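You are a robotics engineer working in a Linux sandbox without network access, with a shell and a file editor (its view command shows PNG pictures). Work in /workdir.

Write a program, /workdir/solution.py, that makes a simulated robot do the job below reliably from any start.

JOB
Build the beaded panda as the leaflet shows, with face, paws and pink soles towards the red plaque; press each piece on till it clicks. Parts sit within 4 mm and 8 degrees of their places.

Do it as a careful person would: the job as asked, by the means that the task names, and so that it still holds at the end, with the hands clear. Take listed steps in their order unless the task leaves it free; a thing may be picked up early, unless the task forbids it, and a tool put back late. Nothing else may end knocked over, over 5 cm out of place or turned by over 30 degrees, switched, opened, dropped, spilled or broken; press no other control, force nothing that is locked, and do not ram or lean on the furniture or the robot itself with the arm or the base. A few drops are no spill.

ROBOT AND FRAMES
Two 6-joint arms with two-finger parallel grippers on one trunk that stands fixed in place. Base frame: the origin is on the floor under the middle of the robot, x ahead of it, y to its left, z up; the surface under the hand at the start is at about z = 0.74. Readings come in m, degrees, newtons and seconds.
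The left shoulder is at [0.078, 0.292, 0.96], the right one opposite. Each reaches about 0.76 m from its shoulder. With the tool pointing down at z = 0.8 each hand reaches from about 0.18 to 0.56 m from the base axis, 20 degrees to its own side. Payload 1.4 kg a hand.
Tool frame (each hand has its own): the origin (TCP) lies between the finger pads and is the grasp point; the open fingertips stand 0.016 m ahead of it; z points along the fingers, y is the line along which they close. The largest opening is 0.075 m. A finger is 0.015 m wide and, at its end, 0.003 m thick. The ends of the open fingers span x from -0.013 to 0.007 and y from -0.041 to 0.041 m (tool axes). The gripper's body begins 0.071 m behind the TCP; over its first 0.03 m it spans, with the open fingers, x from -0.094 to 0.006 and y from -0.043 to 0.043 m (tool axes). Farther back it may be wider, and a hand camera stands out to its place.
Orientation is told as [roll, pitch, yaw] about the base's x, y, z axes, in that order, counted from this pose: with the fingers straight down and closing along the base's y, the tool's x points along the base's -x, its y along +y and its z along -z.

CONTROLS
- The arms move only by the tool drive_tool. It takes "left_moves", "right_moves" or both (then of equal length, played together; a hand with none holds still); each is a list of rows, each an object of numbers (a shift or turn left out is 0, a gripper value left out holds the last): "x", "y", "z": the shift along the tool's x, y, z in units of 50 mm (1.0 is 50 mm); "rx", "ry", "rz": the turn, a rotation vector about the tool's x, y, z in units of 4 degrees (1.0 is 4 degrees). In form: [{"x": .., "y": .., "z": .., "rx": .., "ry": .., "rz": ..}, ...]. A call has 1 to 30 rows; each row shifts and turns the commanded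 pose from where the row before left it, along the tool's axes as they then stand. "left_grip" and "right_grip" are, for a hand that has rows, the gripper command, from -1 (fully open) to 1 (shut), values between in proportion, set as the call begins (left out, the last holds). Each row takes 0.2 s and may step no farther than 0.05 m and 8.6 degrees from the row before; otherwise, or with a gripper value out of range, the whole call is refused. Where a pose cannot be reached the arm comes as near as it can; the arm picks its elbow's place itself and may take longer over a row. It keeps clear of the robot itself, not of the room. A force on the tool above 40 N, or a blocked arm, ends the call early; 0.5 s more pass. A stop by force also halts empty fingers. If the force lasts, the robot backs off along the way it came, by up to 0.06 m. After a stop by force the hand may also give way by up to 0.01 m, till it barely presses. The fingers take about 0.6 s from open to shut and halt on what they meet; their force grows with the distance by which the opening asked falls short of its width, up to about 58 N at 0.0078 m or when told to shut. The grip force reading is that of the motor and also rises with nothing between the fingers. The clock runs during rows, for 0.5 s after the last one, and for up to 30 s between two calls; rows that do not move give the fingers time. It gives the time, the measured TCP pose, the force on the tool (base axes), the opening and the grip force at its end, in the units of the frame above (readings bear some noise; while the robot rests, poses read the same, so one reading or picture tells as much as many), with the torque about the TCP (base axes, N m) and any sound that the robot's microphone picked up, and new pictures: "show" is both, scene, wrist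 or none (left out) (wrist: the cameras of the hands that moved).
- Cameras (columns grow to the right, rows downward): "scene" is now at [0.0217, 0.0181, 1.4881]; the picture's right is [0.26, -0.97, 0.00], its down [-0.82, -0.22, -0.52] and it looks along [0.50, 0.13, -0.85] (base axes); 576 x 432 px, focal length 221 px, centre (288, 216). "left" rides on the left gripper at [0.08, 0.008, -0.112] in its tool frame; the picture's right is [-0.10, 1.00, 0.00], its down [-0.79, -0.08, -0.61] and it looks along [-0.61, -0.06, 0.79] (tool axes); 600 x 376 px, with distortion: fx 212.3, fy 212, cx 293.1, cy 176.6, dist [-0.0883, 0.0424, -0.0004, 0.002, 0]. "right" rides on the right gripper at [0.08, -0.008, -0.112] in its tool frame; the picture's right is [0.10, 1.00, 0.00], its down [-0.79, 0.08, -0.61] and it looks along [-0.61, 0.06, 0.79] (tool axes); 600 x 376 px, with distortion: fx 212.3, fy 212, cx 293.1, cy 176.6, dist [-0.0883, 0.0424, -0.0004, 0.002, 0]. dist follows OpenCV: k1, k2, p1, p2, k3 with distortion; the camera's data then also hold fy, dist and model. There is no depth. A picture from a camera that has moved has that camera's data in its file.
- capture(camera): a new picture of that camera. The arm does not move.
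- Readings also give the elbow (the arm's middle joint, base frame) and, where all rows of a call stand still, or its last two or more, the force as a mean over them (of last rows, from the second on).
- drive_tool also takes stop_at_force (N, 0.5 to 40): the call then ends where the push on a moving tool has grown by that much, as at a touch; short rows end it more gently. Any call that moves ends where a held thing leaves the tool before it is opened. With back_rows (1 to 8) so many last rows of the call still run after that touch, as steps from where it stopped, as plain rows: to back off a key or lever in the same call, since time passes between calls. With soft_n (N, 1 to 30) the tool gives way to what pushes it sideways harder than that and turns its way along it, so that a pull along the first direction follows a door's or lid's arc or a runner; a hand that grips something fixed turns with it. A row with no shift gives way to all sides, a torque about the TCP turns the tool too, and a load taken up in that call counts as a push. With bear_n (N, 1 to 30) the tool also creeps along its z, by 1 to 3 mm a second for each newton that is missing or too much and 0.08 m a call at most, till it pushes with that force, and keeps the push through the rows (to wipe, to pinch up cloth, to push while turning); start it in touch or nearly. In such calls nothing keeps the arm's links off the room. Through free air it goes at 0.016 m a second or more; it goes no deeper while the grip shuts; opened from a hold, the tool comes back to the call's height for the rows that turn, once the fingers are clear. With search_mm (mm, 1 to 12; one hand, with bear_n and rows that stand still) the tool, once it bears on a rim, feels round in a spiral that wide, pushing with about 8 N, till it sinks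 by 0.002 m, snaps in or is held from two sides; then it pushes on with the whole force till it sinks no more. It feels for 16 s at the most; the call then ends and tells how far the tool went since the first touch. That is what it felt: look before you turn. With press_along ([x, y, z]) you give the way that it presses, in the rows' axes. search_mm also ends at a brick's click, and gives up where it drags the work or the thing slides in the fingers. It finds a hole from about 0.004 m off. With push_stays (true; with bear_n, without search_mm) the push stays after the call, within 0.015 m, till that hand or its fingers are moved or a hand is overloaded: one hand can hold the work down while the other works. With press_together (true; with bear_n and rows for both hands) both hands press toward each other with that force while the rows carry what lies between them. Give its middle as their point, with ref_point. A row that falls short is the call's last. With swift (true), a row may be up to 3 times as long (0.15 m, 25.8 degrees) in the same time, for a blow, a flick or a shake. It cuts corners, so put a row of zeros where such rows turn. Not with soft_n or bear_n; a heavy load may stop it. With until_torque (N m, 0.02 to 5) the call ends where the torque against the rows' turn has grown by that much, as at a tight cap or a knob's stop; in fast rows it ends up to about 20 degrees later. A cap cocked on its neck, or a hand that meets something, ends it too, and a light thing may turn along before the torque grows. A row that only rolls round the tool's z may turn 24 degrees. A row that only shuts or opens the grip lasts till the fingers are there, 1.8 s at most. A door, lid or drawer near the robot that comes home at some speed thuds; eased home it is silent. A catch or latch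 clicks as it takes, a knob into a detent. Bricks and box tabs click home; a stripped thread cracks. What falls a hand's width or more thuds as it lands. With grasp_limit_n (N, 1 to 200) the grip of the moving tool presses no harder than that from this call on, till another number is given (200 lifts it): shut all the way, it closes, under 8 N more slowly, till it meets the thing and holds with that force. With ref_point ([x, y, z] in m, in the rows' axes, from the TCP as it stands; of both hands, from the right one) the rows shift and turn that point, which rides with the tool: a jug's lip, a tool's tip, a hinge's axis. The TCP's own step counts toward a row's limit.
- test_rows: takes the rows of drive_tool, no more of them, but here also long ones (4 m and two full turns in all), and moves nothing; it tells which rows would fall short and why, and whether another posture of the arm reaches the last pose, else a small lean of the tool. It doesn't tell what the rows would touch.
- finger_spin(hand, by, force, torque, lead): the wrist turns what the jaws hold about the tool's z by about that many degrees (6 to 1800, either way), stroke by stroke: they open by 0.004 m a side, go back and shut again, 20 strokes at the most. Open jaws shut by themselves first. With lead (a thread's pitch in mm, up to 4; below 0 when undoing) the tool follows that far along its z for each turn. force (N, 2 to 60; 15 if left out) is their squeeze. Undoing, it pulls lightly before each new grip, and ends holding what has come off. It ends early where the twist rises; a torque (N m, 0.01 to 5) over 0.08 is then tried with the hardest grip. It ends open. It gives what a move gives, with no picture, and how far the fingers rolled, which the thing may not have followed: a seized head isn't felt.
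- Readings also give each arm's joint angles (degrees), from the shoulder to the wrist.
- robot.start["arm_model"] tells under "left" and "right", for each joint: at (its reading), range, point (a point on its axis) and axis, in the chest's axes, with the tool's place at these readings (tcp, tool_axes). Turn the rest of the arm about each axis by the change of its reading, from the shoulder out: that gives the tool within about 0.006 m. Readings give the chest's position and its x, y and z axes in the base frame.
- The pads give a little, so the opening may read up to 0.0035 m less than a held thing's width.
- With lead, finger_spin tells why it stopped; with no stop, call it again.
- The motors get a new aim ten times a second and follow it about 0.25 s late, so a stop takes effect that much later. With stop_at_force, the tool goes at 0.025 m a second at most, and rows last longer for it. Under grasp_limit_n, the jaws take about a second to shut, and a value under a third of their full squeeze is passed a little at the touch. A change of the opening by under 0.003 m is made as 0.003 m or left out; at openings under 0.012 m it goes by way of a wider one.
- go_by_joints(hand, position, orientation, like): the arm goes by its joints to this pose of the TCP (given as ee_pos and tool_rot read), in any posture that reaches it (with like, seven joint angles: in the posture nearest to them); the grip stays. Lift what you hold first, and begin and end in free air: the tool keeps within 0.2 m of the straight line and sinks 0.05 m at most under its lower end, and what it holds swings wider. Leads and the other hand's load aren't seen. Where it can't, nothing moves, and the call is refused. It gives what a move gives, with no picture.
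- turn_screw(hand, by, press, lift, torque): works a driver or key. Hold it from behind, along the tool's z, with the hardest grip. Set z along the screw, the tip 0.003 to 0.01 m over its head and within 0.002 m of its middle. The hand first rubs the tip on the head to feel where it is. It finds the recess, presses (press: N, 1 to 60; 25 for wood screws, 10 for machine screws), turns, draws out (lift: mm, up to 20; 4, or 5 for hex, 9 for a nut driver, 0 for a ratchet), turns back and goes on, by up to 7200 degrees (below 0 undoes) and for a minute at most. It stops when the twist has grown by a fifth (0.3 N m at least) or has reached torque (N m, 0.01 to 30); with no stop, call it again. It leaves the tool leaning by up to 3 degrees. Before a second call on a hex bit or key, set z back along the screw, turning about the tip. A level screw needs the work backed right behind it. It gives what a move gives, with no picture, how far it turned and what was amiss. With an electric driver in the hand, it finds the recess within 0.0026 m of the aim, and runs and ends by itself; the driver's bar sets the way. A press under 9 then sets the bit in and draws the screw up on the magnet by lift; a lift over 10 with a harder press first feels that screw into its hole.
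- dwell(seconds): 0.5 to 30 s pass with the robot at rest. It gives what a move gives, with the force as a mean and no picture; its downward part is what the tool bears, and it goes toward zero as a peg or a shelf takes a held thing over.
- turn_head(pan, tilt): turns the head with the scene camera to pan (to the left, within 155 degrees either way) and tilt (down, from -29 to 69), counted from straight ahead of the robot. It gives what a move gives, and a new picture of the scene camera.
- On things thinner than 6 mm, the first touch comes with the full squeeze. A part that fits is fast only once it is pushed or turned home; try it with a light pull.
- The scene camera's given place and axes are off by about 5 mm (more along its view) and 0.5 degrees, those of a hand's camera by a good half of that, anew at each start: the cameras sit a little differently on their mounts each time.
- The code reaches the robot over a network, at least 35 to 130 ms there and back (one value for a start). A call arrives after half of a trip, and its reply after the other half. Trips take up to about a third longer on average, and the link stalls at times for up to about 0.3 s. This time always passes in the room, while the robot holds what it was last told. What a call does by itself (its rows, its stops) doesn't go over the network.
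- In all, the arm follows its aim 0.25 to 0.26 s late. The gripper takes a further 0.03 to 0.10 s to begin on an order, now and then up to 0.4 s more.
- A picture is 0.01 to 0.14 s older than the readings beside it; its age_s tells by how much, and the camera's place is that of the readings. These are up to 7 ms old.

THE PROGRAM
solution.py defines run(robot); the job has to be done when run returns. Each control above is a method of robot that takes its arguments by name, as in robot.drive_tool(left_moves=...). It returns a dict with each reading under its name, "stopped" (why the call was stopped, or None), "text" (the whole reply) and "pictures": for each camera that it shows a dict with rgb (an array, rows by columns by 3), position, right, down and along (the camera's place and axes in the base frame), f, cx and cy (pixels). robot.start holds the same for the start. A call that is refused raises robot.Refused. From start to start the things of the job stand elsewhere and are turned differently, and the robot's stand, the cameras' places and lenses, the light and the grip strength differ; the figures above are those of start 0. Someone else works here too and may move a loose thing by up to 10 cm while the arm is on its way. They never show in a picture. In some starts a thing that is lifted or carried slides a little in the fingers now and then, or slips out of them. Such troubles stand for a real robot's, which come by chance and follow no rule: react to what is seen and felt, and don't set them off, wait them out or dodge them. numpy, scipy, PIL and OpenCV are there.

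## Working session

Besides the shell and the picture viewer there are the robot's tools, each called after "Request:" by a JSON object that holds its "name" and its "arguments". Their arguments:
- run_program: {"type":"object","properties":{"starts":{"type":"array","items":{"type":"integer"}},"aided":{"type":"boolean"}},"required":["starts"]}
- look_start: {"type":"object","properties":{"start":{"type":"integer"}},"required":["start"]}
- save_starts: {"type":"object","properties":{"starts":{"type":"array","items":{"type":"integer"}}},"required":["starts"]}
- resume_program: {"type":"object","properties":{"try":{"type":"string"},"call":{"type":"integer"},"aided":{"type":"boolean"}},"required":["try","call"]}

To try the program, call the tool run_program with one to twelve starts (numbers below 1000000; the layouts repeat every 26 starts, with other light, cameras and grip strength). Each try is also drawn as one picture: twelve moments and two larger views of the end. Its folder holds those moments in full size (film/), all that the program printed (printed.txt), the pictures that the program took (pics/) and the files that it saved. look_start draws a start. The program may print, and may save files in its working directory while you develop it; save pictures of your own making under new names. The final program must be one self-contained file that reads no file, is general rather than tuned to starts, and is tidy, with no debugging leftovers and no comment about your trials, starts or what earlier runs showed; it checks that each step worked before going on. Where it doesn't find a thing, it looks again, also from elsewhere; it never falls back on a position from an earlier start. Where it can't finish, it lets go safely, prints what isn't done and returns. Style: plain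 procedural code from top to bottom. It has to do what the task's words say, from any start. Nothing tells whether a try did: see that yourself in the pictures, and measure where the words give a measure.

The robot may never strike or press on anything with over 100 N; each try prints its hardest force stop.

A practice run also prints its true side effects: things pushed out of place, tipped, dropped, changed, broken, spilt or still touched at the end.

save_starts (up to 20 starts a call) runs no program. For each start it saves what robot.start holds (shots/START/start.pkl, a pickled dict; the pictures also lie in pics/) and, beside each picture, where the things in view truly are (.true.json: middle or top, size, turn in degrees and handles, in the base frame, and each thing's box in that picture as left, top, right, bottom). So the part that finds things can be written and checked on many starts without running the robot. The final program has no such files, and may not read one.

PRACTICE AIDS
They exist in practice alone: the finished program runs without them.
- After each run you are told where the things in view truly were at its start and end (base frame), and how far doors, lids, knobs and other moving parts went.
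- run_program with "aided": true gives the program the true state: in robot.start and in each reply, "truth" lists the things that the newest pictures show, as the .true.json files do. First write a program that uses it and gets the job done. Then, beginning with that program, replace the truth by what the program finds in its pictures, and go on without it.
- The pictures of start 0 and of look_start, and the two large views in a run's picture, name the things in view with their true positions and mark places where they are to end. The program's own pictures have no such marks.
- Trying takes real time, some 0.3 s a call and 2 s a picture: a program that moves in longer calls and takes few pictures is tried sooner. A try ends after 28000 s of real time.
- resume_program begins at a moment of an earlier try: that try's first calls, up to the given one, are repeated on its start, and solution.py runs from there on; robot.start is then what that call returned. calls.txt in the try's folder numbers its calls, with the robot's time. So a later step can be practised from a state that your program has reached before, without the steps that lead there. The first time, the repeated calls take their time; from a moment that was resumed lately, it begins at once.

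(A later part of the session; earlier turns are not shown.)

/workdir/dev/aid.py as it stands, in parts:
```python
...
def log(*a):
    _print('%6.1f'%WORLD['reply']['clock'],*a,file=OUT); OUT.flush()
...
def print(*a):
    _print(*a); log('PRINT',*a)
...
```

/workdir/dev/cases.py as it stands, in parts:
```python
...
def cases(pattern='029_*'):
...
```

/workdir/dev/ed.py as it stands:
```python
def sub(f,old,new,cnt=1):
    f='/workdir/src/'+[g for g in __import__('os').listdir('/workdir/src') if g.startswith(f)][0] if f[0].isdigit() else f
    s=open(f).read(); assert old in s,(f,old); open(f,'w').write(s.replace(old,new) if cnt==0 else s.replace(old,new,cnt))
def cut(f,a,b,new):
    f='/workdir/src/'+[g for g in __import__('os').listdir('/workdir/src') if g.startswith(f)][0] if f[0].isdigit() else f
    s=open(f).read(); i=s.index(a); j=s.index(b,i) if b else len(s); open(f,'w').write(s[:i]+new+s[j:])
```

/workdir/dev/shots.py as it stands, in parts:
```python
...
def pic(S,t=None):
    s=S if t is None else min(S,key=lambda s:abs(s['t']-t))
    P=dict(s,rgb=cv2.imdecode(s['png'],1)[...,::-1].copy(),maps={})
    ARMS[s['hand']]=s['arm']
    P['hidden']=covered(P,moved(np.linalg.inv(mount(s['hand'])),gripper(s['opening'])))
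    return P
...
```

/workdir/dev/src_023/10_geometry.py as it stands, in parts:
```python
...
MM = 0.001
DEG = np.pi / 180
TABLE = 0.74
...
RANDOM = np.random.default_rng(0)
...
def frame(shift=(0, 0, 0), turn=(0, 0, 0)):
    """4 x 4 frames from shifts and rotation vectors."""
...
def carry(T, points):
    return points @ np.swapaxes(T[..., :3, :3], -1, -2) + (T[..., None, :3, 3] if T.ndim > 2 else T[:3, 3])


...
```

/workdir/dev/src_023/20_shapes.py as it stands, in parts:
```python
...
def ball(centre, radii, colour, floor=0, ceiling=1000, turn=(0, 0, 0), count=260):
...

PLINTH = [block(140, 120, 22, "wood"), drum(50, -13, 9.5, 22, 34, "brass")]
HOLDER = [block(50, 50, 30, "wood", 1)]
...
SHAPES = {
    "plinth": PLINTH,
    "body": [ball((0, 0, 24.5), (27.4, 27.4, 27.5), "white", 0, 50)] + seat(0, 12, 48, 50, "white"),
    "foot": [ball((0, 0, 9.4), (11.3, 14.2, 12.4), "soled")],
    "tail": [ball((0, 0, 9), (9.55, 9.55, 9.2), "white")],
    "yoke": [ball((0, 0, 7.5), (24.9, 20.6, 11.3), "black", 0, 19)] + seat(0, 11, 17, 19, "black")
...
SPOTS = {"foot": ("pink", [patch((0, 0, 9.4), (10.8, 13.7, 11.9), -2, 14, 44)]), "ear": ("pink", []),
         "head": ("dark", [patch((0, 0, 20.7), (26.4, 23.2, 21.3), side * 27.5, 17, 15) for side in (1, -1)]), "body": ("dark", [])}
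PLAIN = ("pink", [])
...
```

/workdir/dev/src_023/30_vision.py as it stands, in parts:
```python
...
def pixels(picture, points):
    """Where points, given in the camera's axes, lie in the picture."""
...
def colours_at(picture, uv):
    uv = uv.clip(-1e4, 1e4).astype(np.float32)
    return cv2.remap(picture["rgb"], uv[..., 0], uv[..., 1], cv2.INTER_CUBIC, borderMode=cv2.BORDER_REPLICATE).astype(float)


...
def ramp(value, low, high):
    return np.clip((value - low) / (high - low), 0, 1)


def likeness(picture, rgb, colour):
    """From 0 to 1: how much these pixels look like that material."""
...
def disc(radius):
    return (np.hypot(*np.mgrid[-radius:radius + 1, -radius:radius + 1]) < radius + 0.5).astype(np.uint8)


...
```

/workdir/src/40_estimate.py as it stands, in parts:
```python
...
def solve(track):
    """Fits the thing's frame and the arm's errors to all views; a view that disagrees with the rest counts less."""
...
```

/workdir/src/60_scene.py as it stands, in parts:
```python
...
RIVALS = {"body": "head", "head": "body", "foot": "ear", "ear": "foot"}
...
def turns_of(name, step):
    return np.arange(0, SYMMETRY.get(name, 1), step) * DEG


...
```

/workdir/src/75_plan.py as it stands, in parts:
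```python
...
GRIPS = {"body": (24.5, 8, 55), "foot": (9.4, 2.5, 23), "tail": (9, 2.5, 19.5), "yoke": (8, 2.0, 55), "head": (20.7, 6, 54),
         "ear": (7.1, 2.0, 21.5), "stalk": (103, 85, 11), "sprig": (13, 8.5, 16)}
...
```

```bash
cd /workdir && cat dev/presses.py; python dev/presses.py 030 | cut -c1-200 | head -150
```

```text
import re,sys,glob
for f in sorted(glob.glob('/workdir/runs/%s_start*/out.txt'%sys.argv[1])):
    name=None;cur=[];g=''
    for l in open(f):
        m=re.search(r'plan (\w+) (\w+) \S+ .*grasp (\[.*?\])',l)
        if m: g=m.group(2)+m.group(3)
        m=re.search(r'load (\w+).*TRUE-est \[(.*?)\] yaw (\S+) tilt (\d+)',l)
        if m: name=m.group(1); le=[float(x) for x in m.group(2).split()]; ly=float(m.group(3)); tl=m.group(4)
        m=re.search(r'update plinth.*TRUE-est \[(.*?)\] yaw (\S+)',l)
        if m and name: pe=[float(x) for x in m.group(1).split()]; rel='(%.1f %.1f %.1f y%.0f t%s)'%(*[a-b for a,b in zip(le,pe)],ly-float(m.group(2)),tl); cur=[]
        m=re.search(r'part z (\S+) F \[(.*?)\] (\w+)',l)
        if m: cur.append(m.group(1)+('' if float(m.group(2).split(',')[2])<9.5 else '/%.0f'%float(m.group(2).split(',')[2]))+('*' if m.group(3)=='True' else ''))
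        if 'PRESSED' in l or 'not go on' in l: print(f.split('/')[3][4:],l[:7],name,g,rel,' '.join(cur),'' if 'PRESSED' in l else 'FAIL')
start38  126.3  body left[-0. 10.] (1.5 -1.8 -0.1 y-1 t1) 0.0 -1.6/10 -1.6/10 -2.3/12* 
start38  354.9  foot left[75. 20.] (0.9 -1.9 -0.7 y-0 t0)  FAIL
start38  490.1  foot left[90. 30.] (1.5 1.1 -1.5 y4 t0) 1.2 -0.3/10 -1.3/12* 
start38 1082.1  foot left[90. 30.] (2.9 3.0 -5.4 y-176 t109)  FAIL
start38 1288.6  foot left[90. 30.] (1.0 2.0 -6.0 y-168 t107)  FAIL
start39  139.9  body left[75. 30.] (-1.4 -5.3 1.7 y-2 t0) -0.6 -1.7 -1.9 -2.9* 
start39  739.1  foot left[90. 40.] (1.1 -1.2 -2.9 y3 t0) 0.4 -0.8 -1.0* 
start39 1060.9  foot left[90. 40.] (3.5 -3.1 -2.6 y-2 t0) 0.2 -0.9 -1.9* 
start39 1268.8  tail right[-60.  30.] (2.2 -2.8 -2.2 y-2 t0) 1.6 0.3/10 -1.4* 
start39 1569.9  yoke left[90. 40.] (-2.1 -4.3 15.0 y-2 t2)  FAIL
start39 1697.7  yoke left[90. 40.] (-0.9 -3.1 0.2 y1 t2) 1.2 -0.3 -1.3* 
start39 2124.9  head left[90. 40.] (-3.5 -5.5 1.7 y-0 t1) 4.5 2.5 0.9 -2.4* 
start39 2217.9  ear right[105.  30.] (6.3 -4.7 -1.0 y-2 t1) 1.6 -0.2/10 -0.9* 
start39 2322.3  ear right[90. 30.] (6.1 0.4 -1.1 y-2 t0) 2.1 1.0 0.4* 
start39 2423.8  stalk right[-15.  30.] (0.6 1.9 2.7 y0 t0) -1.6 -3.6/11 -5.0/10* 
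start39 2520.2  sprig right[-120.   20.] (-0.5 -5.5 -2.4 y0 t1) 0.8 -0.7/11 -1.3/11 -1.8/13* 
start40  142.9  body left[-0. 10.] (-0.6 -2.2 1.1 y0 t1) 0.8 -0.9/12 -1.0/13 -2.2/13* 
start40  285.8  foot right[90. 40.] (3.0 -2.7 -0.3 y0 t0) 0.8 -0.8/12 -2.1/13 -2.2/11* 
start40  591.5  foot left[75. 20.] (-5.7 -4.4 -6.4 y42 t75)  FAIL
start40  894.1  foot left[90. 40.] (4.0 0.6 -7.6 y-178 t110)  FAIL
start40 1137.7  foot left[90. 40.] (2.5 0.3 -8.8 y179 t118)  FAIL
start41  131.3  body left[-0. 30.] (-2.3 0.0 3.6 y-1 t1) -2.8 -3.9 -4.8 -4.4 -5.6* 
start41  230.8  foot left[90. 30.] (-2.5 0.4 -0.9 y-4 t1) -0.1 -2.0/10 -2.6* 
start41  339.1  foot left[90. 40.] (-1.2 1.9 0.2 y-3 t1) 0.4 -1.1 -2.7* 
start41  545.8  tail left[90. 10.] (-1.3 -0.6 14.4 y0 t2) 1.1 -1.2/10 -2.5/11* 
start41  790.1  yoke left[90. 10.] (2.8 2.3 -5.3 y0 t1) 2.2 0.5/10 -0.3/11 -1.3/14* 
start41  885.6  head left[-60.   0.] (2.2 0.6 -1.4 y1 t0) 6.1 3.1/10 0.9/10 -2.6* 
start41  985.5  ear left[-0. 10.] (0.3 0.7 -3.2 y0 t0) 1.8 -0.3/10 -2.4/13* 
start41 1093.5  ear left[-0. 20.] (-0.1 1.3 -2.4 y-0 t1) 0.7 -1.3 -2.5/11* 
start41 1189.6  stalk left[-120.   40.] (-1.4 2.5 -0.3 y-1 t1) -1.2 -3.6 -4.7* 
start41 1301.9  sprig left[-90.  30.] (1.0 0.6 0.4 y1 t1) -2.8 -4.0 -5.6* 
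start42  138.3  body left[-30.  40.] (-2.1 0.1 2.5 y0 t1) -3.1 -3.7 -4.0 -4.8* 
start42  376.8  foot right[90. 40.] (-1.5 -2.5 -2.2 y-2 t1) 0.7 -0.4 -1.7* 
start42  617.2  foot right[90. 30.] (0.3 -2.5 -1.5 y-5 t1) 0.3 -1.3 -1.9/11* 
start42  718.4  tail left[-90.  30.] (-2.2 -1.0 -0.6 y-1 t0) 1.4 -0.2/10 -1.4/12* 
start42  976.6  yoke left[-90.  20.] (-1.4 -1.1 -0.4 y0 t0)  FAIL
start42 1107.2  yoke left[-90.  20.] (2.6 0.9 -3.6 y-0 t0) 1.4 0.0/11 -0.3/13 -1.6/12* 
start42 1217.3  head right[45. 10.] (1.9 -0.9 0.0 y-2 t1) 4.9 3.1/11 0.3/13 -3.2/13* 
start42 1325.4  ear right[-0. 20.] (2.3 -1.8 0.3 y-1 t1) 1.3 -0.6/12 -1.9/13* 
start42 1434.8  ear right[15. 30.] (-1.5 1.0 -0.5 y-0 t1) 0.6 -0.8/10 -2.3* 
start42 1522.7  stalk right[-0. 20.] (2.6 -0.8 2.7 y0 t0) -0.2 -1.8/11 -3.1/10* 
start42 1630.9  sprig right[30. 20.] (-0.2 -0.3 1.0 y-0 t0) -0.2 -2.0/12 -1.9/10 -3.3/10* 
start43  188.8  body left[-105.   20.] (-1.7 0.0 -3.8 y1 t2) -0.2 -1.6/12 -2.4/16 -3.2/15* 
start43  335.0  foot right[90. 40.] (2.4 -1.0 -1.3 y-2 t0) 0.4 -0.4 -1.0* 
start43  432.1  foot left[-90.   0.] (-0.5 1.2 -4.9 y-1 t1) 2.5 1.0/13 -0.6/13* 
start43  537.1  tail left[75.  0.] (0.0 1.6 -3.0 y1 t1) 2.3 0.1/13* 
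start43  617.4  yoke left[-90.  20.] (0.6 2.5 -2.6 y1 t0) 2.2 0.6/13 -0.9/14* 
start43  705.0  head left[75.  0.] (0.6 -0.8 -1.1 y1 t1) 4.6 2.1/10 0.2/13 -3.4/12* 
start43  813.7  ear left[-0. 30.] (-1.3 1.5 -3.2 y1 t1) 2.6 1.2/10 0.0/10* 
start43  908.6  ear left[-0. 30.] (0.1 1.5 -0.7 y1 t0) 1.6 0.2/10 -0.7/10* 
start43 1016.8  stalk left[-45.  20.] (-3.2 -0.6 -1.4 y0 t1) -0.7 -3.1/12* 
start43 1110.8  sprig left[-75.  40.] (-3.2 -2.4 -1.3 y-0 t1) 0.7 -1.2/10 -2.0* 
start44  119.6  body left[-0. 10.] (0.5 -1.0 -1.9 y0 t1) 1.7 0.6/13 -0.6/16* 
start44  223.0  foot left[-90.   0.] (-0.1 -1.0 -3.2 y2 t0) 2.2 0.2/11* 
start44  325.6  foot left[-105.   10.] (-0.2 -1.7 -2.9 y-3 t0) 2.5 1.7/13 0.2/17* 
start44  427.0  tail left[-105.   30.] (0.2 -1.4 -2.5 y-0 t0) 1.8 0.8/11 -0.6/16* 
start44  541.4  yoke left[90.  0.] (2.0 0.9 -4.3 y-1 t0) 3.0 2.0/10 0.7/16* 
start44  681.6  head left[75. 10.] (1.0 3.0 -2.2 y2 t1) 6.0 3.8/11 2.1/17 -2.0/19* 
start44  790.6  ear left[-45.  20.] (-0.2 0.7 -3.2 y-0 t1) 2.7 1.4/12 -0.1/17* 
start44  899.5  ear left[-30.  20.] (-1.4 2.2 -0.6 y-1 t1) 1.5 0.1/12 -1.2/15* 
start44 1017.6  stalk left[-0. 10.] (-0.6 1.3 -0.6 y0 t0) -0.9 -2.0/11 -3.9/18* 
start44 1222.2  sprig left[-75.  20.] (-0.2 0.3 -2.0 y0 t1) 0.4 -0.6/12 -2.5/15* 
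start45  140.5  body left[-0. 10.] (-0.8 -0.6 -1.8 y-0 t1) 1.5 1.2/13 0.1/19* 
start45  236.2  foot left[105.  20.] (2.0 0.4 -2.2 y-2 t0) 3.7 2.3/13* 
start45  550.2  foot left[90. 30.] (5.7 2.5 -6.1 y2 t0) 1.6 0.9/15 -0.1/14* 
start45  667.5  tail left[75.  0.] (-0.4 0.4 -3.8 y-0 t2) 3.5 2.3/11* 
start45  755.4  yoke left[90. 10.] (1.4 1.6 -2.9 y-0 t1) 2.6 2.2/12 0.8/17* 
start45  839.3  head left[90. 20.] (-1.3 3.6 -1.8 y0 t1) 5.8 4.6/11 2.5/16 -1.5/14* 
start45  944.3  ear left[60. 10.] (0.3 1.4 -3.8 y-1 t1) 4.5 3.7/12 2.5/17* 
start45 1045.4  ear left[-0. 10.] (0.8 2.7 -3.4 y-1 t1) 3.4 2.4/11 0.8/17* 
start45 1185.1  stalk right[90. 30.] (1.8 2.2 2.3 y-1 t1) -0.2 -1.6 -1.9* 
start45 1370.6  sprig left[-45. -20.] (4.6 2.6 -6.6 y0 t10)  FAIL
start45 1522.5  sprig left[135.  10.] (2.4 2.7 -5.2 y-3 t5) 3.9 1.3/10 0.5/16* 
start46  129.1  body left[75. 10.] (-0.7 -2.1 -1.1 y0 t1) 1.0 0.8/10 0.6/18 -0.7/22* 
start46  220.7  foot left[90. 40.] (-2.3 -1.8 -0.9 y2 t1) 1.4 0.6/12 -0.7/19* 
start46  315.9  foot left[90. 30.] (0.1 0.3 -1.3 y-0 t0) 1.1 0.8/13 -0.4/19* 
start46  421.4  tail left[90.  0.] (-0.5 -1.6 -3.7 y0 t1) 4.4 4.1/10 2.9/18* 
start46  554.0  yoke left[ 90. -20.] (-0.3 -1.0 -3.1 y-1 t0) 4.2 3.2/11 2.7/18 1.9/20* 
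start46  662.1  head left[90. 10.] (-0.4 -3.0 0.2 y-0 t0) 7.4 5.9/10 4.1/16 -0.2/18* 
start46  859.2  ear left[90. 20.] (-1.6 -6.2 -2.0 y-1 t0) 3.4 2.6/10 1.1/16* 
start46  974.8  ear left[-60.  30.] (-2.1 2.6 -3.1 y0 t0) 3.0 2.3/11 0.7/17* 
start47  132.9  body left[-0. 10.] (0.0 -0.1 1.3 y-1 t0) -0.4 -1.9/12 -2.3/14 -3.3/13* 
start47  232.7  foot left[-90.   0.] (1.9 -0.7 -2.2 y0 t0) 1.6 0.6/14 -0.9/15* 
start47  477.3  foot right[90. 40.] (0.0 -0.7 -1.1 y1 t0) -0.0 -1.0 -1.9* 
start47  578.0  tail left[-75.  40.] (-0.1 0.3 -2.5 y-1 t0) 0.7 -1.3/11 -2.6/12* 
start47  766.5  yoke left[-90.  20.] (-0.1 -1.4 -2.7 y0 t1) 0.7 -1.0/10 -1.5/13 -2.3/14* 
start47  867.5  head left[90.  0.] (-1.6 -1.2 -1.9 y-2 t0) 5.0 2.8 -3.3/11* 
start47  970.3  ear left[-75.  20.] (0.3 2.2 -3.5 y-2 t0) 2.3 0.4/10 -1.2/13* 
start47 1078.3  ear left[-30.  30.] (-0.1 3.1 -1.0 y-0 t0) 2.2 1.0/10 0.7* 
start47 1202.0  stalk right[30. 40.] (-2.0 2.3 0.3 y0 t0) 0.7 0.5 -0.6* 
start47 1315.8  sprig left[-60.  30.] (-1.0 1.1 -1.4 y1 t0) -0.3 -2.1 -2.2 -3.3* 
start48  186.1  body left[-15.  30.] (1.7 -1.7 -2.0 y0 t1) 1.6 0.3/11 -0.4/17 -1.6/18* 
start48  422.2  foot right[90. 40.] (3.3 1.9 1.2 y-1 t0) 0.7 -1.5/10 -2.2/12* 
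start48  613.7  foot left[-75.  10.] (-1.5 2.7 -2.9 y1 t1) 1.2 0.1/13 -1.5/16* 
start48  973.5  tail left[-90.  20.] (0.1 -1.2 -2.0 y-0 t0) 2.3 1.5/11 -0.1/14* 
start48 1167.0  yoke left[-90.  20.] (-1.7 0.1 -3.6 y0 t2) 0.9 -0.3/11 -0.8/14 -1.8/13* 
start48 1264.5  head left[-90.  20.] (-1.8 -1.6 -0.1 y-1 t1) 6.4 5.0/10 2.8/11 -1.3/10* 
start48 1422.8  ear right[-0. 20.] (2.4 0.2 0.0 y-1 t1) 2.3 0.2/12 -1.0/11* 
start48 1525.5  ear left[-15.  30.] (-3.1 1.1 1.2 y1 t0) 0.8 -1.1/11 -2.7/11* 
start48 1658.9  stalk left[-150.   30.] (-1.4 2.3 0.9 y0 t0) -0.5 -1.7/10 -3.6/16* 
start48 1765.3  sprig left[-135.   30.] (-2.3 1.3 0.1 y-0 t0) 1.1 -0.3/11 -1.3/15 -2.2/14* 
start49  134.6  body left[60. 10.] (2.7 -2.1 -0.5 y-1 t1) -0.5 -2.3/11 -2.9/15 -4.1/15* 
start49  256.3  foot left[90. 30.] (2.8 -1.0 -4.9 y-3 t0) 0.0 -1.5/10 -3.1/12* 
start49  434.3  foot left[90. 40.] (2.0 -0.1 -2.7 y1 t1)  FAIL
start49  565.5  foot left[90. 40.] (3.0 0.9 -3.1 y2 t1) 0.1 -2.3/11 -2.2/10 -2.8* 
start49  709.2  tail left[105. -10.] (-5.0 4.2 -1.0 y-2 t1) 1.8 -0.5/10 -1.9/15* 
start49  800.2  yoke left[90. 10.] (6.0 -1.6 -6.7 y-1 t1) 1.6 -0.1/10 -1.0/15 -2.0/17* 
start49 1000.3  ear left[-60.   0.] (2.5 -6.5 -1.4 y-1 t1) 0.8 -0.7/11 -3.1/14* 
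start49 1115.8  ear left[-120.   10.] (0.6 2.8 -2.6 y-2 t0) 1.6 -0.2/12 -2.1/15* 
start49 1218.3  stalk left[-90.  30.] (1.9 3.1 -1.3 y0 t0) -1.6 -2.9/11 -4.8/14* 
start49 1392.5  sprig right[-165.   40.] (-0.1 1.3 1.1 y0 t0) -0.2 -1.6 -0.7 -2.5* 
```

```bash
cd /workdir && cat dev/slips.py; ls runs | tr '\n' ' '; grep -l "left the tool" runs/*/out.txt; for r in 023 030; do python dev/slips.py $r | cut -c1-220; done
```

```text
import glob,re,sys
for f in sorted(glob.glob('/workdir/runs/0*/out.txt')):
    if f.split('/')[-2][:3]<sys.argv[1]: continue
    seq=[];last=None
    for l in open(f):
        m=re.match(r'\s*([\d.]+)\s+load (\w+)',l)
        if 'located' in l: last=None
        if m and last is None: last=float(m.group(1)); seq.append(m.group(2)[:2])
        if 'PRINT' in l and ('left the tool' in l or 'slipped' in l):
            t=float(l.split()[0]); seq.append('<SLIP %s>'%('lift' if last is None else '%.1f'%(t-last)))
        if 'PRINT' in l and 'has slid' in l: seq.append('<slid>')
    print(f.split('/')[-2],' '.join(seq))
002_start1 004_start1 005_start1 006_start1 007_start20 008_start20 009_start3 010_start20 011_start20 012_start3 012_start7 013_start20 014_start19 015_start19 016_start19 017_start19 018_start19 018_start22 019_start19 020_start0 020_start17 021_start0 021_start1 021_start11 021_start17 021_start19 021_start8 022_start0 022_start12 022_start13 022_start14 022_start15 022_start17 022_start19 022_start2 022_start3 022_start4 022_start5 022_start8 023_start26 023_start27 023_start28 023_start29 023_start30 023_start31 023_start32 023_start33 023_start34 023_start35 023_start36 023_start37 024_start27 025_start28 026_start26 027_start26 028_start26 029_start10 029_start11 029_start13 029_start14 029_start6 029_start7 029_start8 029_start9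 030_start38 030_start39 030_start40 030_start41 030_start42 030_start43 030_start44 030_start45 030_start46 030_start47 030_start48 030_start49 runs/021_start0/out.txt
runs/021_start1/out.txt
runs/021_start11/out.txt
runs/021_start19/out.txt
runs/022_start15/out.txt
runs/023_start27/out.txt
runs/023_start31/out.txt
runs/029_start8/out.txt
runs/030_start38/out.txt
runs/030_start40/out.txt
runs/030_start42/out.txt
runs/030_start46/out.txt
023_start26 bo fo fo ta yo yo he ea ea ea st sp
023_start27 bo <SLIP 4.3> bo <SLIP 3.1> bo bo
023_start28 bo bo fo fo fo ta
023_start29 bo fo fo fo ta yo he ea ea st sp
023_start30 bo fo fo fo fo ta yo he ea ea st sp
023_start31 bo <SLIP 2.7> bo bo <slid> bo <SLIP 1.7> bo <SLIP 91.3>
023_start32 
023_start33 bo
023_start34 bo fo fo fo
023_start35 bo fo fo ta yo yo he ea ea st
023_start36 bo fo fo fo ta yo he ea ea st sp
023_start37 bo fo fo ta yo yo
026_start26 
027_start26 
028_start26 
029_start10 yo ta
029_start11 yo ta
029_start13 bo ea ta
029_start14 he fo sp
029_start6 bo ta
029_start7 bo ea ta
029_start8 he fo sp
029_start9 he fo sp
030_start38 bo fo fo fo <SLIP 3.1> fo fo fo fo fo fo
030_start39 bo fo fo fo fo ta ta yo <slid> yo yo he he he ea ea st sp
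030_start40 bo fo fo fo <SLIP 2.4> fo fo fo fo
030_start41 bo fo fo ta ta yo yo he ea ea st sp
030_start42 bo fo <SLIP 7.2> fo fo fo ta yo yo yo he ea ea st sp
030_start43 bo fo fo ta yo he ea ea st sp
030_start44 bo fo fo ta yo he ea ea st sp sp
030_start45 bo fo fo fo ta yo he ea ea st sp sp
030_start46 bo fo fo ta yo he ea ea st <SLIP 4.7>
030_start47 bo fo fo fo ta yo yo he ea ea st sp
030_start48 bo fo fo fo ta ta yo yo he ea ea st sp
030_start49 bo fo fo fo ta yo he ea ea st sp
030_start38 bo fo fo fo <SLIP 3.1> fo fo fo fo fo fo
030_start39 bo fo fo fo fo ta ta yo <slid> yo yo he he he ea ea st sp
030_start40 bo fo fo fo <SLIP 2.4> fo fo fo fo
030_start41 bo fo fo ta ta yo yo he ea ea st sp
030_start42 bo fo <SLIP 7.2> fo fo fo ta yo yo yo he ea ea st sp
030_start43 bo fo fo ta yo he ea ea st sp
030_start44 bo fo fo ta yo he ea ea st sp sp
030_start45 bo fo fo fo ta yo he ea ea st sp sp
030_start46 bo fo fo ta yo he ea ea st <SLIP 4.7>
030_start47 bo fo fo fo ta yo yo he ea ea st sp
030_start48 bo fo fo fo ta ta yo yo he ea ea st sp
030_start49 bo fo fo fo ta yo he ea ea st sp
```

```bash
cd /workdir && cat dev/e5.py dev/cases.py dev/t_orient.py /tmp/t1.py /tmp/t2.py dev/world.py
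```

```text
import os
START=int(os.getcwd().split('start')[-1])
def tn(name,T):
    c=[t for t in WORLD['reply'].get('truth',[])+WORLD['robot'].capture(camera='scene')['truth'] if NAME.get(t['name'])==name]
    return min(c,key=lambda t:np.hypot(*(np.array(t['centre'][:2])-T[:2,3]))) if c else None
def tumble(name):
    clear_hands(); thing=likeliest(name)
    if thing is None: return
    picks={h:pick_effort(h,name,part_frame(thing),chart(thing))+grasp_cost(name) for h in HANDS}
    hand=min(HANDS,key=lambda h:picks[h].min()+1.5*(not ARMS[h]['calibrated']))
    if not ready(hand): return tumble(name)
    track=locate_part(hand,thing)
    if thing['name']!=name: return log('X wrong kind')
    pose=track['pose']; mid=GRIPS[name][0]*MM*Z
    t=tn(name,pose); bias=carry(pose,mid)-carry(true_pose(t),mid)
    pose=pose@frame(turn=(START%4*45*DEG)*Z)@frame(mid,1*DEG*Y)@frame(-mid)@frame(turn=-(START%4*45*DEG)*Z)
    WORLD['things']=[o for o in WORLD['things'] if o is not thing]
    for goal in ((45,120,180,95,10) if START%2 else (75,150,65,0)):
        WORLD['goal']=goal*DEG; thing=dict(thing,pose=pose)
        _u=usable_hands; globals()['usable_hands']=lambda:[hand]
        plan=plan_righting(thing); globals()['usable_hands']=_u
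        if not np.isfinite(plan['cost']): return log('X no plan',name,goal)
        WORLD['things'].append(thing); update_maps()
        tr=new_track(hand,SHAPES[name],pose,spread_of(3,3,6,6),SPOTS.get(name,PLAIN))
        for v in range(2):
            tr['views'].append(observe(tr,look(tr,0.14))); solve(tr)
        pick_up(hand,thing,tr,plan['grasp'])
        put_down(hand,plan['target']); P=plan['target']; WORLD['things'].pop()
        tilts=[]
        for s in (0.5,4,10):
            WORLD['robot'].dwell(seconds=s); snapshot(hand); t=tn(name,P); tilts.append(t and t['tilt'])
        if t is None: return log('X lost',name)
        c=np.array(t['centre'])+bias; moved_=(c-carry(P,mid))*1e3
        az=np.arctan2(P[1,2],P[0,2]); want=np.arccos(P[2,2])
        log('X',name,'goal',goal,'put at %.0f'%(want/DEG),'rest',tilts,'moved along/across',np.round(carry(frame(turn=-az*Z),moved_)),'leans',stance_of(pose@plan['grasp'])[3:]/DEG,stance_of(P@plan['grasp'])[3:]/DEG)
        side=np.array([-np.sin(az),np.cos(az),0]); R=frame(turn=side*(max(t['tilt'],1)*DEG-want))@frame(turn=Rotation.from_matrix(P[:3,:3]).as_rotvec())
        pts=np.vstack([p for p,_ in SHAPES[name]]); box=(pts.max(0)+pts.min(0))/2
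        pose=frame(c-carry(R,box))@R
        WORLD['things'].append(dict(thing,pose=pose)); update_maps()
        tr=new_track(hand,SHAPES[name],pose,spread_of(6,6,10,10))
        for v in range(5):
            S=look(tr,0.13); tr['views'].append({'joints':S['joints']})
        pickle.dump(dict(name=name,pose=pose,t=WORLD['reply']['clock'],truth=tn(name,pose)),CASES); CASES.flush()
        WORLD['things'].pop()
def run(robot):
    global CASES
    CASES=open('cases.pkl','wb')
    begin(robot)
    names=['body','ear','tail','head','foot','sprig','yoke']
    k=(START//2)%3
    for name in (names[:3],names[3:6],['yoke','ear','tail'])[k]:
        try: tumble(name)
        except Trouble as e:
            log('X trouble',name,e)
        except Exception: log('X',traceback.format_exc())
    clear_hands()
exec(open('/workdir/dev/shots.py').read())
def cases(pattern='029_*'):
    out=[]
    for d in sorted(glob.glob('/workdir/runs/'+pattern)):
        run=d.split('/')[-1]; S=shots(run)
        with open(d+'/cases.pkl','rb') as f:
            while True:
                try: c=pickle.load(f)
                except EOFError: break
                c['run']=run; c['shots']=[s for s in S if s['t']<=c['t']+0.01][-5:]; out.append(c)
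    return out
def crop(P,c,r,size=200):
    c=carry(np.linalg.inv(P['camera']),np.array(c)); u,v=pixels(P,c); r=int(P['f']*r/c[2])
    im=cv2.getRectSubPix(P['rgb'],(2*r,2*r),(float(u),float(v)))
    return cv2.resize((255*(im[...,::-1]/255.)**0.6).astype(np.uint8),(size,size),interpolation=cv2.INTER_CUBIC)
exec(open('/workdir/dev/cases.py').read())
C=pickle.load(open('dev/cases029.pkl','rb'))
for t in pickle.load(open('dev/toppled.pkl','rb')):
    tr=[k for k in t['shots'][0]['truth'] if k['tilt']>5 and t['name'] in k['name']][0]
    C.append(dict(name=t['name'],run=t['run'],shots=t['shots'][:5],truth=tr,pose=None,c=np.array(t['c'])))
def centre_of(c): return c['c'] if c['pose'] is None else carry(c['pose'],extent(c['name'])[0])
exec(open('dev/t_orient.py').read())
R=Rotation.random(6000,rng=1).as_rotvec()
rows={}
for i,c in enumerate(C):
    t0=time.time(); name=c['name']; cen=centre_of(c)
    if sys.argv[1:] and name not in sys.argv: continue
    V=[v for v in (close_up(pic(s),name,cen) for s in c['shots']) if v]
    if not V: print(i,name,'no views'); continue
    p={}; sc,cens=rate_poses(V,name,cen,R,p); k=np.argmax(sc)
    ax=Rotation.from_rotvec(R).as_matrix()[:,:,2]; tilt=np.arccos(ax[:,2])/DEG
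    err=np.nan if c['pose'] is None else np.arccos(np.clip(ax[k]@c['pose'][:3,2],-1,1))/DEG
    far=ax@ax[k]<np.cos(35*DEG)
    rows.setdefault(name,[]).append('%s%d:%d>%.0f/%.0f m%.0f u%.0f s%.0f b%.0f'%('!'*bool(abs(tilt[k]-c['truth']['tilt'])>20),i,c['truth']['tilt'],tilt[k],err,sc[k]-sc[far].max(),sc[k]-sc[tilt<12].max(),sc[k],p['bottom'][k]))
for n in rows: print(n,' | '.join(rows[n]))
exec(open('dev/t_orient.py').read())
ims=[];labels=[]
for i in map(int,sys.argv[1:]):
    c=C[i]; name=c['name']; cen=centre_of(c)
    for s in c['shots']:
        v=close_up(pic(s),name,cen)
        if not v: ims.append(np.zeros((220,220,3),np.uint8)); labels.append(''); continue
        im=cv2.resize((255*(v['rgb'][...,::-1].clip(0,255)/255.)**0.6).astype(np.uint8),(220,220),interpolation=cv2.INTER_CUBIC); k=220/len(v['rgb'])
        cs,_=cv2.findContours(cv2.resize(v['mask'].astype(np.uint8),(220,220)),0,1); cv2.drawContours(im,cs,-1,(0,255,0),1)
        ims.append(im); labels.append('%d %s %d'%(i,name,c['truth']['tilt']))
sheet(ims,cols=5,size=220,labels=labels)
exec(open('/workdir/dev/load.py').read())
LAY=pickle.load(open('/workdir/dev/layouts.pkl','rb'))
NAME={'panda body':'body','panda shoulder yoke':'yoke','panda head':'head','panda ear':'ear','panda foot':'foot','panda tail':'tail','bamboo stalk':'stalk','bamboo sprig':'sprig','panda plinth':'plinth'}
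OFF={'yoke':(0,8.5),'head':(0,2.3),'sprig':(-6.5,0)}
def true_pose(t): return standing(*t['centre'][:2],t['yaw']*DEG)@frame(np.r_[OFF.get(NAME[t['name']],(0,0)),0]*MM)
def set_layout(L):
    for h in HANDS: ARMS[h]=dict(first_errors(h),mount=MOUNT[h],held=None)
    things=[dict(name=NAME[t['name']],pose=true_pose(t),known=True,misses=0) for t in LAY[L] if t['name'] in NAME]
    base=[t for t in things if t['name']=='plinth']
    WORLD.clear(); WORLD.update(things=[t for t in things if t['name']!='plinth'],base=base[0]['pose'],built=list(PLINTH),clutter=np.full(GRID,TABLE),tabletop=(SPOTS_OF_TABLE[...,0]>0.2)&(SPOTS_OF_TABLE[...,0]<0.62))
    for t in LAY[L]:
        if 'leaflet' in t['name']:
            p=carry(np.linalg.inv(standing(*t['centre'][:2],t['yaw']*DEG)),SPOTS_OF_TABLE)
            o=(np.abs(p[...,0])<0.215)&(p[...,1]>-0.1)
            WORLD['clutter']=TABLE+np.minimum(22*MM+2*CELL*ndimage.distance_transform_edt(o),0.28)*o
```

```bash
cd /workdir && head -30 runs/030_start47/calls.txt | cut -c1-150; ls runs/030_start47; ls -la --time-style=full-iso runs/030_start*/out.txt | awk '{print $7,$9}'; nproc; uptime
```

```text
1 1.0 s go_by_joints
2 2.4 s go_by_joints
3 3.5 s turn_head
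4 3.6 s capture
5 7.5 s drive_tool
6 7.9 s test_rows
7 14.5 s drive_tool
8 15.3 s drive_tool
9 16.1 s test_rows
10 19.7 s drive_tool
11 20.4 s drive_tool
12 21.2 s drive_tool
13 22.5 s test_rows
14 24.9 s drive_tool
15 25.7 s drive_tool
16 27.2 s test_rows
17 33.6 s drive_tool
18 34.4 s drive_tool
19 34.9 s test_rows
20 37.3 s drive_tool
21 38.1 s drive_tool
22 38.8 s drive_tool
23 39.2 s test_rows
24 42.2 s drive_tool
25 43.0 s drive_tool
26 43.4 s test_rows
27 48.4 s drive_tool
28 49.1 s drive_tool
29 49.4 s test_rows
30 55.9 s drive_tool
calls.txt
film
film.png
out.txt
pics
printed.txt
shots.pkl
solution.py
19:31:25.275652262 runs/030_start38/out.txt
19:46:35.387613381 runs/030_start39/out.txt
19:16:57.475689335 runs/030_start40/out.txt
19:15:34.623692875 runs/030_start41/out.txt
19:23:36.391672293 runs/030_start42/out.txt
19:10:44.635705263 runs/030_start43/out.txt
19:13:08.267699127 runs/030_start44/out.txt
19:22:34.335674944 runs/030_start45/out.txt
19:15:42.855692523 runs/030_start46/out.txt
19:16:00.579691766 runs/030_start47/out.txt
19:25:55.727666340 runs/030_start48/out.txt
19:17:55.427686859 runs/030_start49/out.txt
2
 19:52:03 up  7:33,  0 users,  load average: 0.00, 0.04, 0.38
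```

```bash
cd /workdir && cat > src/72_toppled.py <<'EOF'


# ---------------------------------------------------------------- parts that have fallen

# The faces of each part that have no beads, as (x, z, radius, up or down).
BARE = {"body": [(0, 0, 11.5, -1), (0, 50, 11, 1)], "head": [(0, 0, 11.5, -1), (17, 42, 7, 1), (-17, 42, 7, 1)], "foot": [(0, 0, 6, -1)],
        "ear": [(0, 0, 7, -1)], "tail": [(0, 0, 3.5, -1)], "yoke": [(0, 0, 11, -1), (0, 19, 10, 1)], "sprig": [(0, 0, 4, -1)]}
AROUND = np.c_[np.cos(np.arange(32) * np.pi / 16), np.sin(np.arange(32) * np.pi / 16)]
FINE = 0.5 * MM


def middle_of(name):
    return GRIPS[name][0] * MM * Z


def corners_of(name):
    """A part's outermost points, from its middle."""
    points = np.vstack([piece for piece, _ in SHAPES[name]]) - middle_of(name)
    return points[np.unique(np.argmax(points @ ball((0, 0, 0), 1, "", -1, count=200)[0].T, 0))]


def close_up(picture, name, centre):
    """A part as a camera would see it that looks straight at it: how far its outline reaches each way, and maps of its surface."""
    ahead = carry(np.linalg.inv(picture["camera"]), centre)
    turn, distance = frame(turn=Rotation.align_vectors([ahead], [Z])[0].as_rotvec()), np.linalg.norm(ahead)
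    half = int((np.linalg.norm(corners_of(name), axis=1).max() + 16 * MM) / FINE)
    grid = np.dstack(np.meshgrid(*[np.arange(-half, half + 1) * FINE] * 2))
    uv = pixels(picture, carry(turn, np.dstack([grid, np.full(grid.shape[:2], distance)])))
    rgb, hidden = colours_at(picture, uv), ndimage.map_coordinates(picture["hidden"], uv.T[::-1], order=0, cval=1).T > 0
    light = np.log(rgb.mean(-1).clip(0) + 12)
    xx, xy, yy = (ndimage.gaussian_filter(light, 1.6, order) for order in ((0, 2), (1, 1), (2, 0)))
    beads, near = (-(xx + yy) / 2 - np.hypot((xx - yy) / 2, xy)).clip(0), np.exp(-np.sum(grid ** 2, -1) / (0.3 * half * FINE) ** 2)
    beaded = cv2.dilate((beads > max(0.25 * np.percentile(beads[near > 0.2], 97), 0.004)).astype(np.uint8), disc(5))
    beaded = cv2.erode(cv2.morphologyEx(beaded, cv2.MORPH_OPEN, disc(8)), disc(3)) > 0
    like = cv2.GaussianBlur(likeness(picture, rgb, SHAPES[name][0][1]), (0, 0), 1.5) > 0.5
    # Against something of its own colour, a part is told by its beads alone.
    for cue in (beaded | like, beaded):
        labels, count = ndimage.label(ndimage.binary_fill_holes(cv2.morphologyEx((cue & ~hidden).astype(np.uint8), cv2.MORPH_CLOSE, disc(3))))
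        mask = labels == 1 + np.argmax(np.r_[ndimage.sum_labels(near, labels, 1 + np.arange(count)), 0])
        if mask.sum() == mask[4:-4, 4:-4].sum():
            break
    if mask.sum() < 200:
        return None
    reach = grid[mask] @ AROUND.T
    clear = ndimage.binary_erosion(~hidden, disc(4))[mask][reach.argmax(0)]
    beads, inner = cv2.GaussianBlur(beads * mask, (0, 0), 1.5), cv2.erode(mask.astype(np.uint8), disc(2)) > 0
    fine, coarse = (cv2.GaussianBlur(light * mask, (0, 0), size) / (cv2.GaussianBlur(mask * 1.0, (0, 0), size) + 1e-6) for size in (3, 9))
    maps = {"bare": (0.55 - beads / (beads[mask].mean() + 1e-9)).clip(-1) * inner, "hole": np.tanh((coarse - fine - 0.08) / 0.12) * inner,
            "pink": 2 * likeness(picture, rgb, "pink") - 1, "dark": 2 * ramp(np.median(light[mask]) - light, 0.3, 0.9) * mask - 0.6}
    view = {"camera": picture["camera"] @ turn, "distance": distance, "reach": reach.max(0), "clear": clear, "maps": maps}
    return view if clear.mean() > 0.6 else None


def marks_of(name):
    """Points on a part's surface that stand out, by kind: each a row of its place, normal and weight."""
    k = np.arange(24) + 0.5
    face = np.sqrt(k / 24)[:, None] * np.c_[np.cos(2.4 * k), np.sin(2.4 * k), 0 * k]
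    marks = {"hole": [np.r_[2 * MM * Z, -Z, 2.0]],
             "bare": [np.r_[(point * radius + [x, 0, z]) * MM, side * Z, radius / 24] for x, z, radius, side in BARE[name] for point in face]}
    colour, patches = SPOTS.get(name, PLAIN)
    for points, normals in patches:
        step = len(points) // 16 + 1
        marks.setdefault(colour, []).extend(np.c_[points, normals, np.full(len(points), 3 * step / len(points))][::step])
    return {kind: np.array(rows) for kind, rows in marks.items()}


def rate_turns(view, name, centre, turns):
    """How well a close-up shows the part with each of these turns about its middle, and by how much it is seen off."""
    def seen(points):
        points = carry(M, points.astype(np.float32))
        return points[..., :2] * (view["distance"] / points[..., 2:])

    M, ways = (np.linalg.inv(view["camera"]) @ frame(centre, turns)).astype(np.float32), AROUND[view["clear"]]
    misses = view["reach"][view["clear"]] - (seen(corners_of(name)) @ ways.T.astype(np.float32)).max(1)
    basis, weight = np.c_[ways, np.ones(len(ways))], np.ones(misses.shape)
    for _ in range(3):
        shift = np.linalg.solve((basis.T * weight[:, None]) @ basis + np.diag([0.01, 0.01, 8]), ((weight * misses) @ basis)[..., None])[..., 0]
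        weight = 1 / (1 + ((misses - shift @ basis.T) / (0.8 * MM)) ** 2)
    score = 6 * np.log(weight).mean(1)
    for kind, marks in marks_of(name).items():
        uv = (seen(marks[:, :3] - middle_of(name)) + shift[:, None, :2]) / FINE + len(view["maps"][kind]) // 2
        square = -M[:, 2, :3] @ marks[:, 3:6].T
        score += (ndimage.map_coordinates(view["maps"][kind], uv.T[::-1], order=1).T * ramp(square, 0.15, 0.7)) @ marks[:, 6]
    return score, shift[:, :2]


def rate_poses(views, name, centre, turns):
    """How well the close-ups show the part with each of these turns, resting on the table or the plinth, and where its middle then is."""
    scores, shifts = zip(*(rate_turns(view, name, centre, turns) for view in views))
    ways, shifts = np.vstack([view["camera"][:3, :2].T for view in views]), np.hstack(shifts)
    offset = np.linalg.solve(ways.T @ ways + 0.05 * np.eye(3), ways.T @ shifts.T).T
    bottom = centre[2] + offset[:, 2] + (frame(turn=turns)[:, 2, :3] @ corners_of(name).T).min(1) - TABLE
    floating = np.minimum(np.abs(bottom), np.abs(bottom - PLINTH_TOP)) / (5 * MM)
    return sum(scores) - np.log1p(((shifts - offset @ ways.T) / (2 * MM)) ** 2).sum(1) - 6 * np.log1p(floating ** 2).clip(max=2), centre + offset


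def how_it_lies(pictures, name, centre):
    """The frame of a fallen part that fits the pictures best, with its score for each picture that shows it."""
    views = [view for view in (close_up(picture, name, centre) for picture in pictures) if view]
    if len(views) < 3:
        return -np.inf, None
    # A part can't rest at a slight tilt, and upright is the likeliest of its rests.
    turns = Rotation.from_quat(RANDOM.normal(size=(6000, 4)))
    turns = np.vstack([turns_of(name, 5)[:, None] * Z, turns[turns.apply(Z)[:, 2] < np.cos(35 * DEG)].as_rotvec()])
    for finer in (True, False):
        scores, centres = rate_poses(views, name, centre, turns)
        scores += (8 if name == "yoke" else 3) * np.all(turns[:, :2] == 0, 1)
        best = np.argmax(scores)
        if finer and turns[best, :2].any():
            turns = (Rotation.from_rotvec(RANDOM.normal(0, 6 * DEG, (500, 3))) * Rotation.from_rotvec(turns[best])).as_rotvec()
        else:
            return scores[best] / len(views), frame(centres[best], turns[best]) @ frame(-middle_of(name))
EOF
python - <<'EOF'
exec(open('dev/ed.py').read())
sub('20','PLINTH = [block','PLINTH_TOP = 22 * MM\nPLINTH = [block')
EOF
cat > dev/t_orient.py <<'EOF'
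exec(open('/workdir/dev/cases.py').read())
C=pickle.load(open('dev/cases029.pkl','rb'))
for t in pickle.load(open('dev/toppled.pkl','rb')):
    tr=[k for k in t['shots'][0]['truth'] if k['tilt']>5 and t['name'] in k['name']][0]
    C.append(dict(name=t['name'],run=t['run'],shots=t['shots'][:5],truth=tr,pose=None,c=np.array(t['c'])))
def centre_of(c): return c['c'] if c['pose'] is None else carry(c['pose'],middle_of(c['name']))
EOF
cat > /tmp/t1.py <<'EOF'
exec(open('dev/t_orient.py').read())
rows={}
for i,c in enumerate(C):
    t0=time.time(); name=c['name']
    if name=='stalk' or sys.argv[1:] and name not in sys.argv: continue
    cen=centre_of(c); P=[pic(s) for s in c['shots']]
    sc,T=how_it_lies(P,name,cen)
    if T is None: rows.setdefault(name,[]).append('%d none'%i); continue
    tilt=np.arccos(T[2,2].clip(-1,1))/DEG
    err=np.nan if c['pose'] is None else np.arccos(np.clip(T[:3,2]@c['pose'][:3,2],-1,1))/DEG
    r=how_it_lies(P,RIVALS[name],cen)[0] if name in RIVALS else np.nan
    rows.setdefault(name,[]).append('%s%d:%d>%.0f/%.0f s%.1f%s'%('!'*bool(abs(tilt-c['truth']['tilt'])>20),i,c['truth']['tilt'],tilt,err,sc,'' if np.isnan(r) else ' r%.1f'%r+'?'*bool(r>sc)))
for n in rows: print(n,' | '.join(rows[n]))
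print(time.time()-t0)
EOF
export OMP_NUM_THREADS=1; (python /tmp/t1.py body head yoke sprig > /tmp/a.txt &  python /tmp/t1.py ear foot tail; wait; cat /tmp/a.txt)
```

```text
tail !2:73>0/73 s-1.0 | 3:143>149/9 s0.6 | 4:73>88/43 s-1.7 | 5:0>0/1 s-1.7 | !7:75>0/75 s-0.3 | 8:128>134/6 s0.9 | 9:159>164/6 s2.5 | !10:94>0/94 s-0.6 | 11:0>0/1 s-0.3 | !16:79>0/79 s-1.2 | 17:122>131/9 s1.4 | 18:162>167/13 s2.4 | 19:130>138/9 s-0.1 | 20:115>125/66 s-0.6 | !36:71>0/71 s-1.3 | 37:152>169/20 s0.0 | !38:71>0/71 s-0.7 | 39:0>0/1 s-0.7 | !50:71>0/71 s-1.3 | 51:131>142/13 s-0.2 | 52:162>167/7 s1.5 | !53:79>0/79 s-0.8 | 54:102>110/136 s-1.2 | !77:79>0/nan s-1.1 | !84:111>0/nan s-1.3
ear 14:0>0/1 s-1.3 r-4.3 | 15:160>157/40 s0.4 r-2.6 | 45:0>0/1 s-1.2 r-2.8 | 46:131>137/91 s-0.0 r-2.6 | 47:162>171/24 s-1.4 r-2.4 | 48:131>134/7 s-1.2 r-3.5 | 49:120>116/5 s-1.1 r-3.6
foot 25:70>74/98 s-1.9 r-7.3 | 26:149>145/15 s0.9 r-1.8 | 27:70>89/113 s-1.2 r-5.6 | 57:137>146/10 s-0.3 r-5.8 | !58:118>138/26 s-0.4 r-5.2 | 59:80>73/13 s-1.1 r-6.0 | 67:109>104/22 s-0.4 r-6.3 | 68:127>130/37 s0.1 r-3.3 | 69:125>135/24 s-1.0 r-5.3 | 70:125>133/34 s-1.3 r-5.7 | !71:80>107/30 s-2.1 r-6.2
1.1085577011108398
yoke 0:0>0/1 s-0.2 | 1 none | 6:0>0/1 s3.0
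body 12:49>46/7 s0.7 r-7.6 | 13:130>134/5 s0.9 r-6.2 | 32:88>86/3 s-5.0 r-8.8 | 33:130>129/1 s-4.3 r-8.9 | 34:94>89/7 s-7.7 r-10.6 | 35:0>0/1 s1.2 r-8.7 | 40:57>56/1 s-1.7 r-9.5 | 41:133>138/6 s-1.1 r-6.4 | 42:180>176/4 s2.0 r-7.4 | 43:95>93/2 s-6.1 r-8.7 | 44:0>0/1 s1.8 r-6.2 | 74:48>43/nan s-2.1 r-7.4
head 21:83>79/5 s-0.5 r-6.6 | 22:125>125/9 s0.6 r-4.6 | 23:120>117/3 s1.4 r-4.5 | 24:43>45/3 s-0.5 r-5.7 | 55:76>80/7 s-3.9 r-6.2 | 56:128>130/50 s-1.2 r-4.1 | 62:0>0/1 s-1.0 r-7.3 | 63:101>99/4 s0.6 r-6.4 | 64:136>135/36 s-3.5 r-7.9 | 65:128>129/28 s0.1 r-5.8 | 66:128>127/23 s-2.0 r-6.4 | 75:120>117/nan s1.8 r-4.3 | 76 none | 79:125>128/nan s-0.4 r-6.1 | 81:128>130/nan s-5.9 r-6.6
sprig 28:0>0/1 s-1.4 | 29:121>120/5 s-0.7 | 30:0>0/1 s-2.0 | 31:0>0/1 s-1.8 | 60:0>0/1 s-7.6 | 61:121>125/5 s-2.2 | 72:0>0/1 s-1.2 | 73:0>0/1 s-1.9 | 78:120>125/nan s0.3 | 80:120>121/nan s-5.1
3.147125244140625e-05
```

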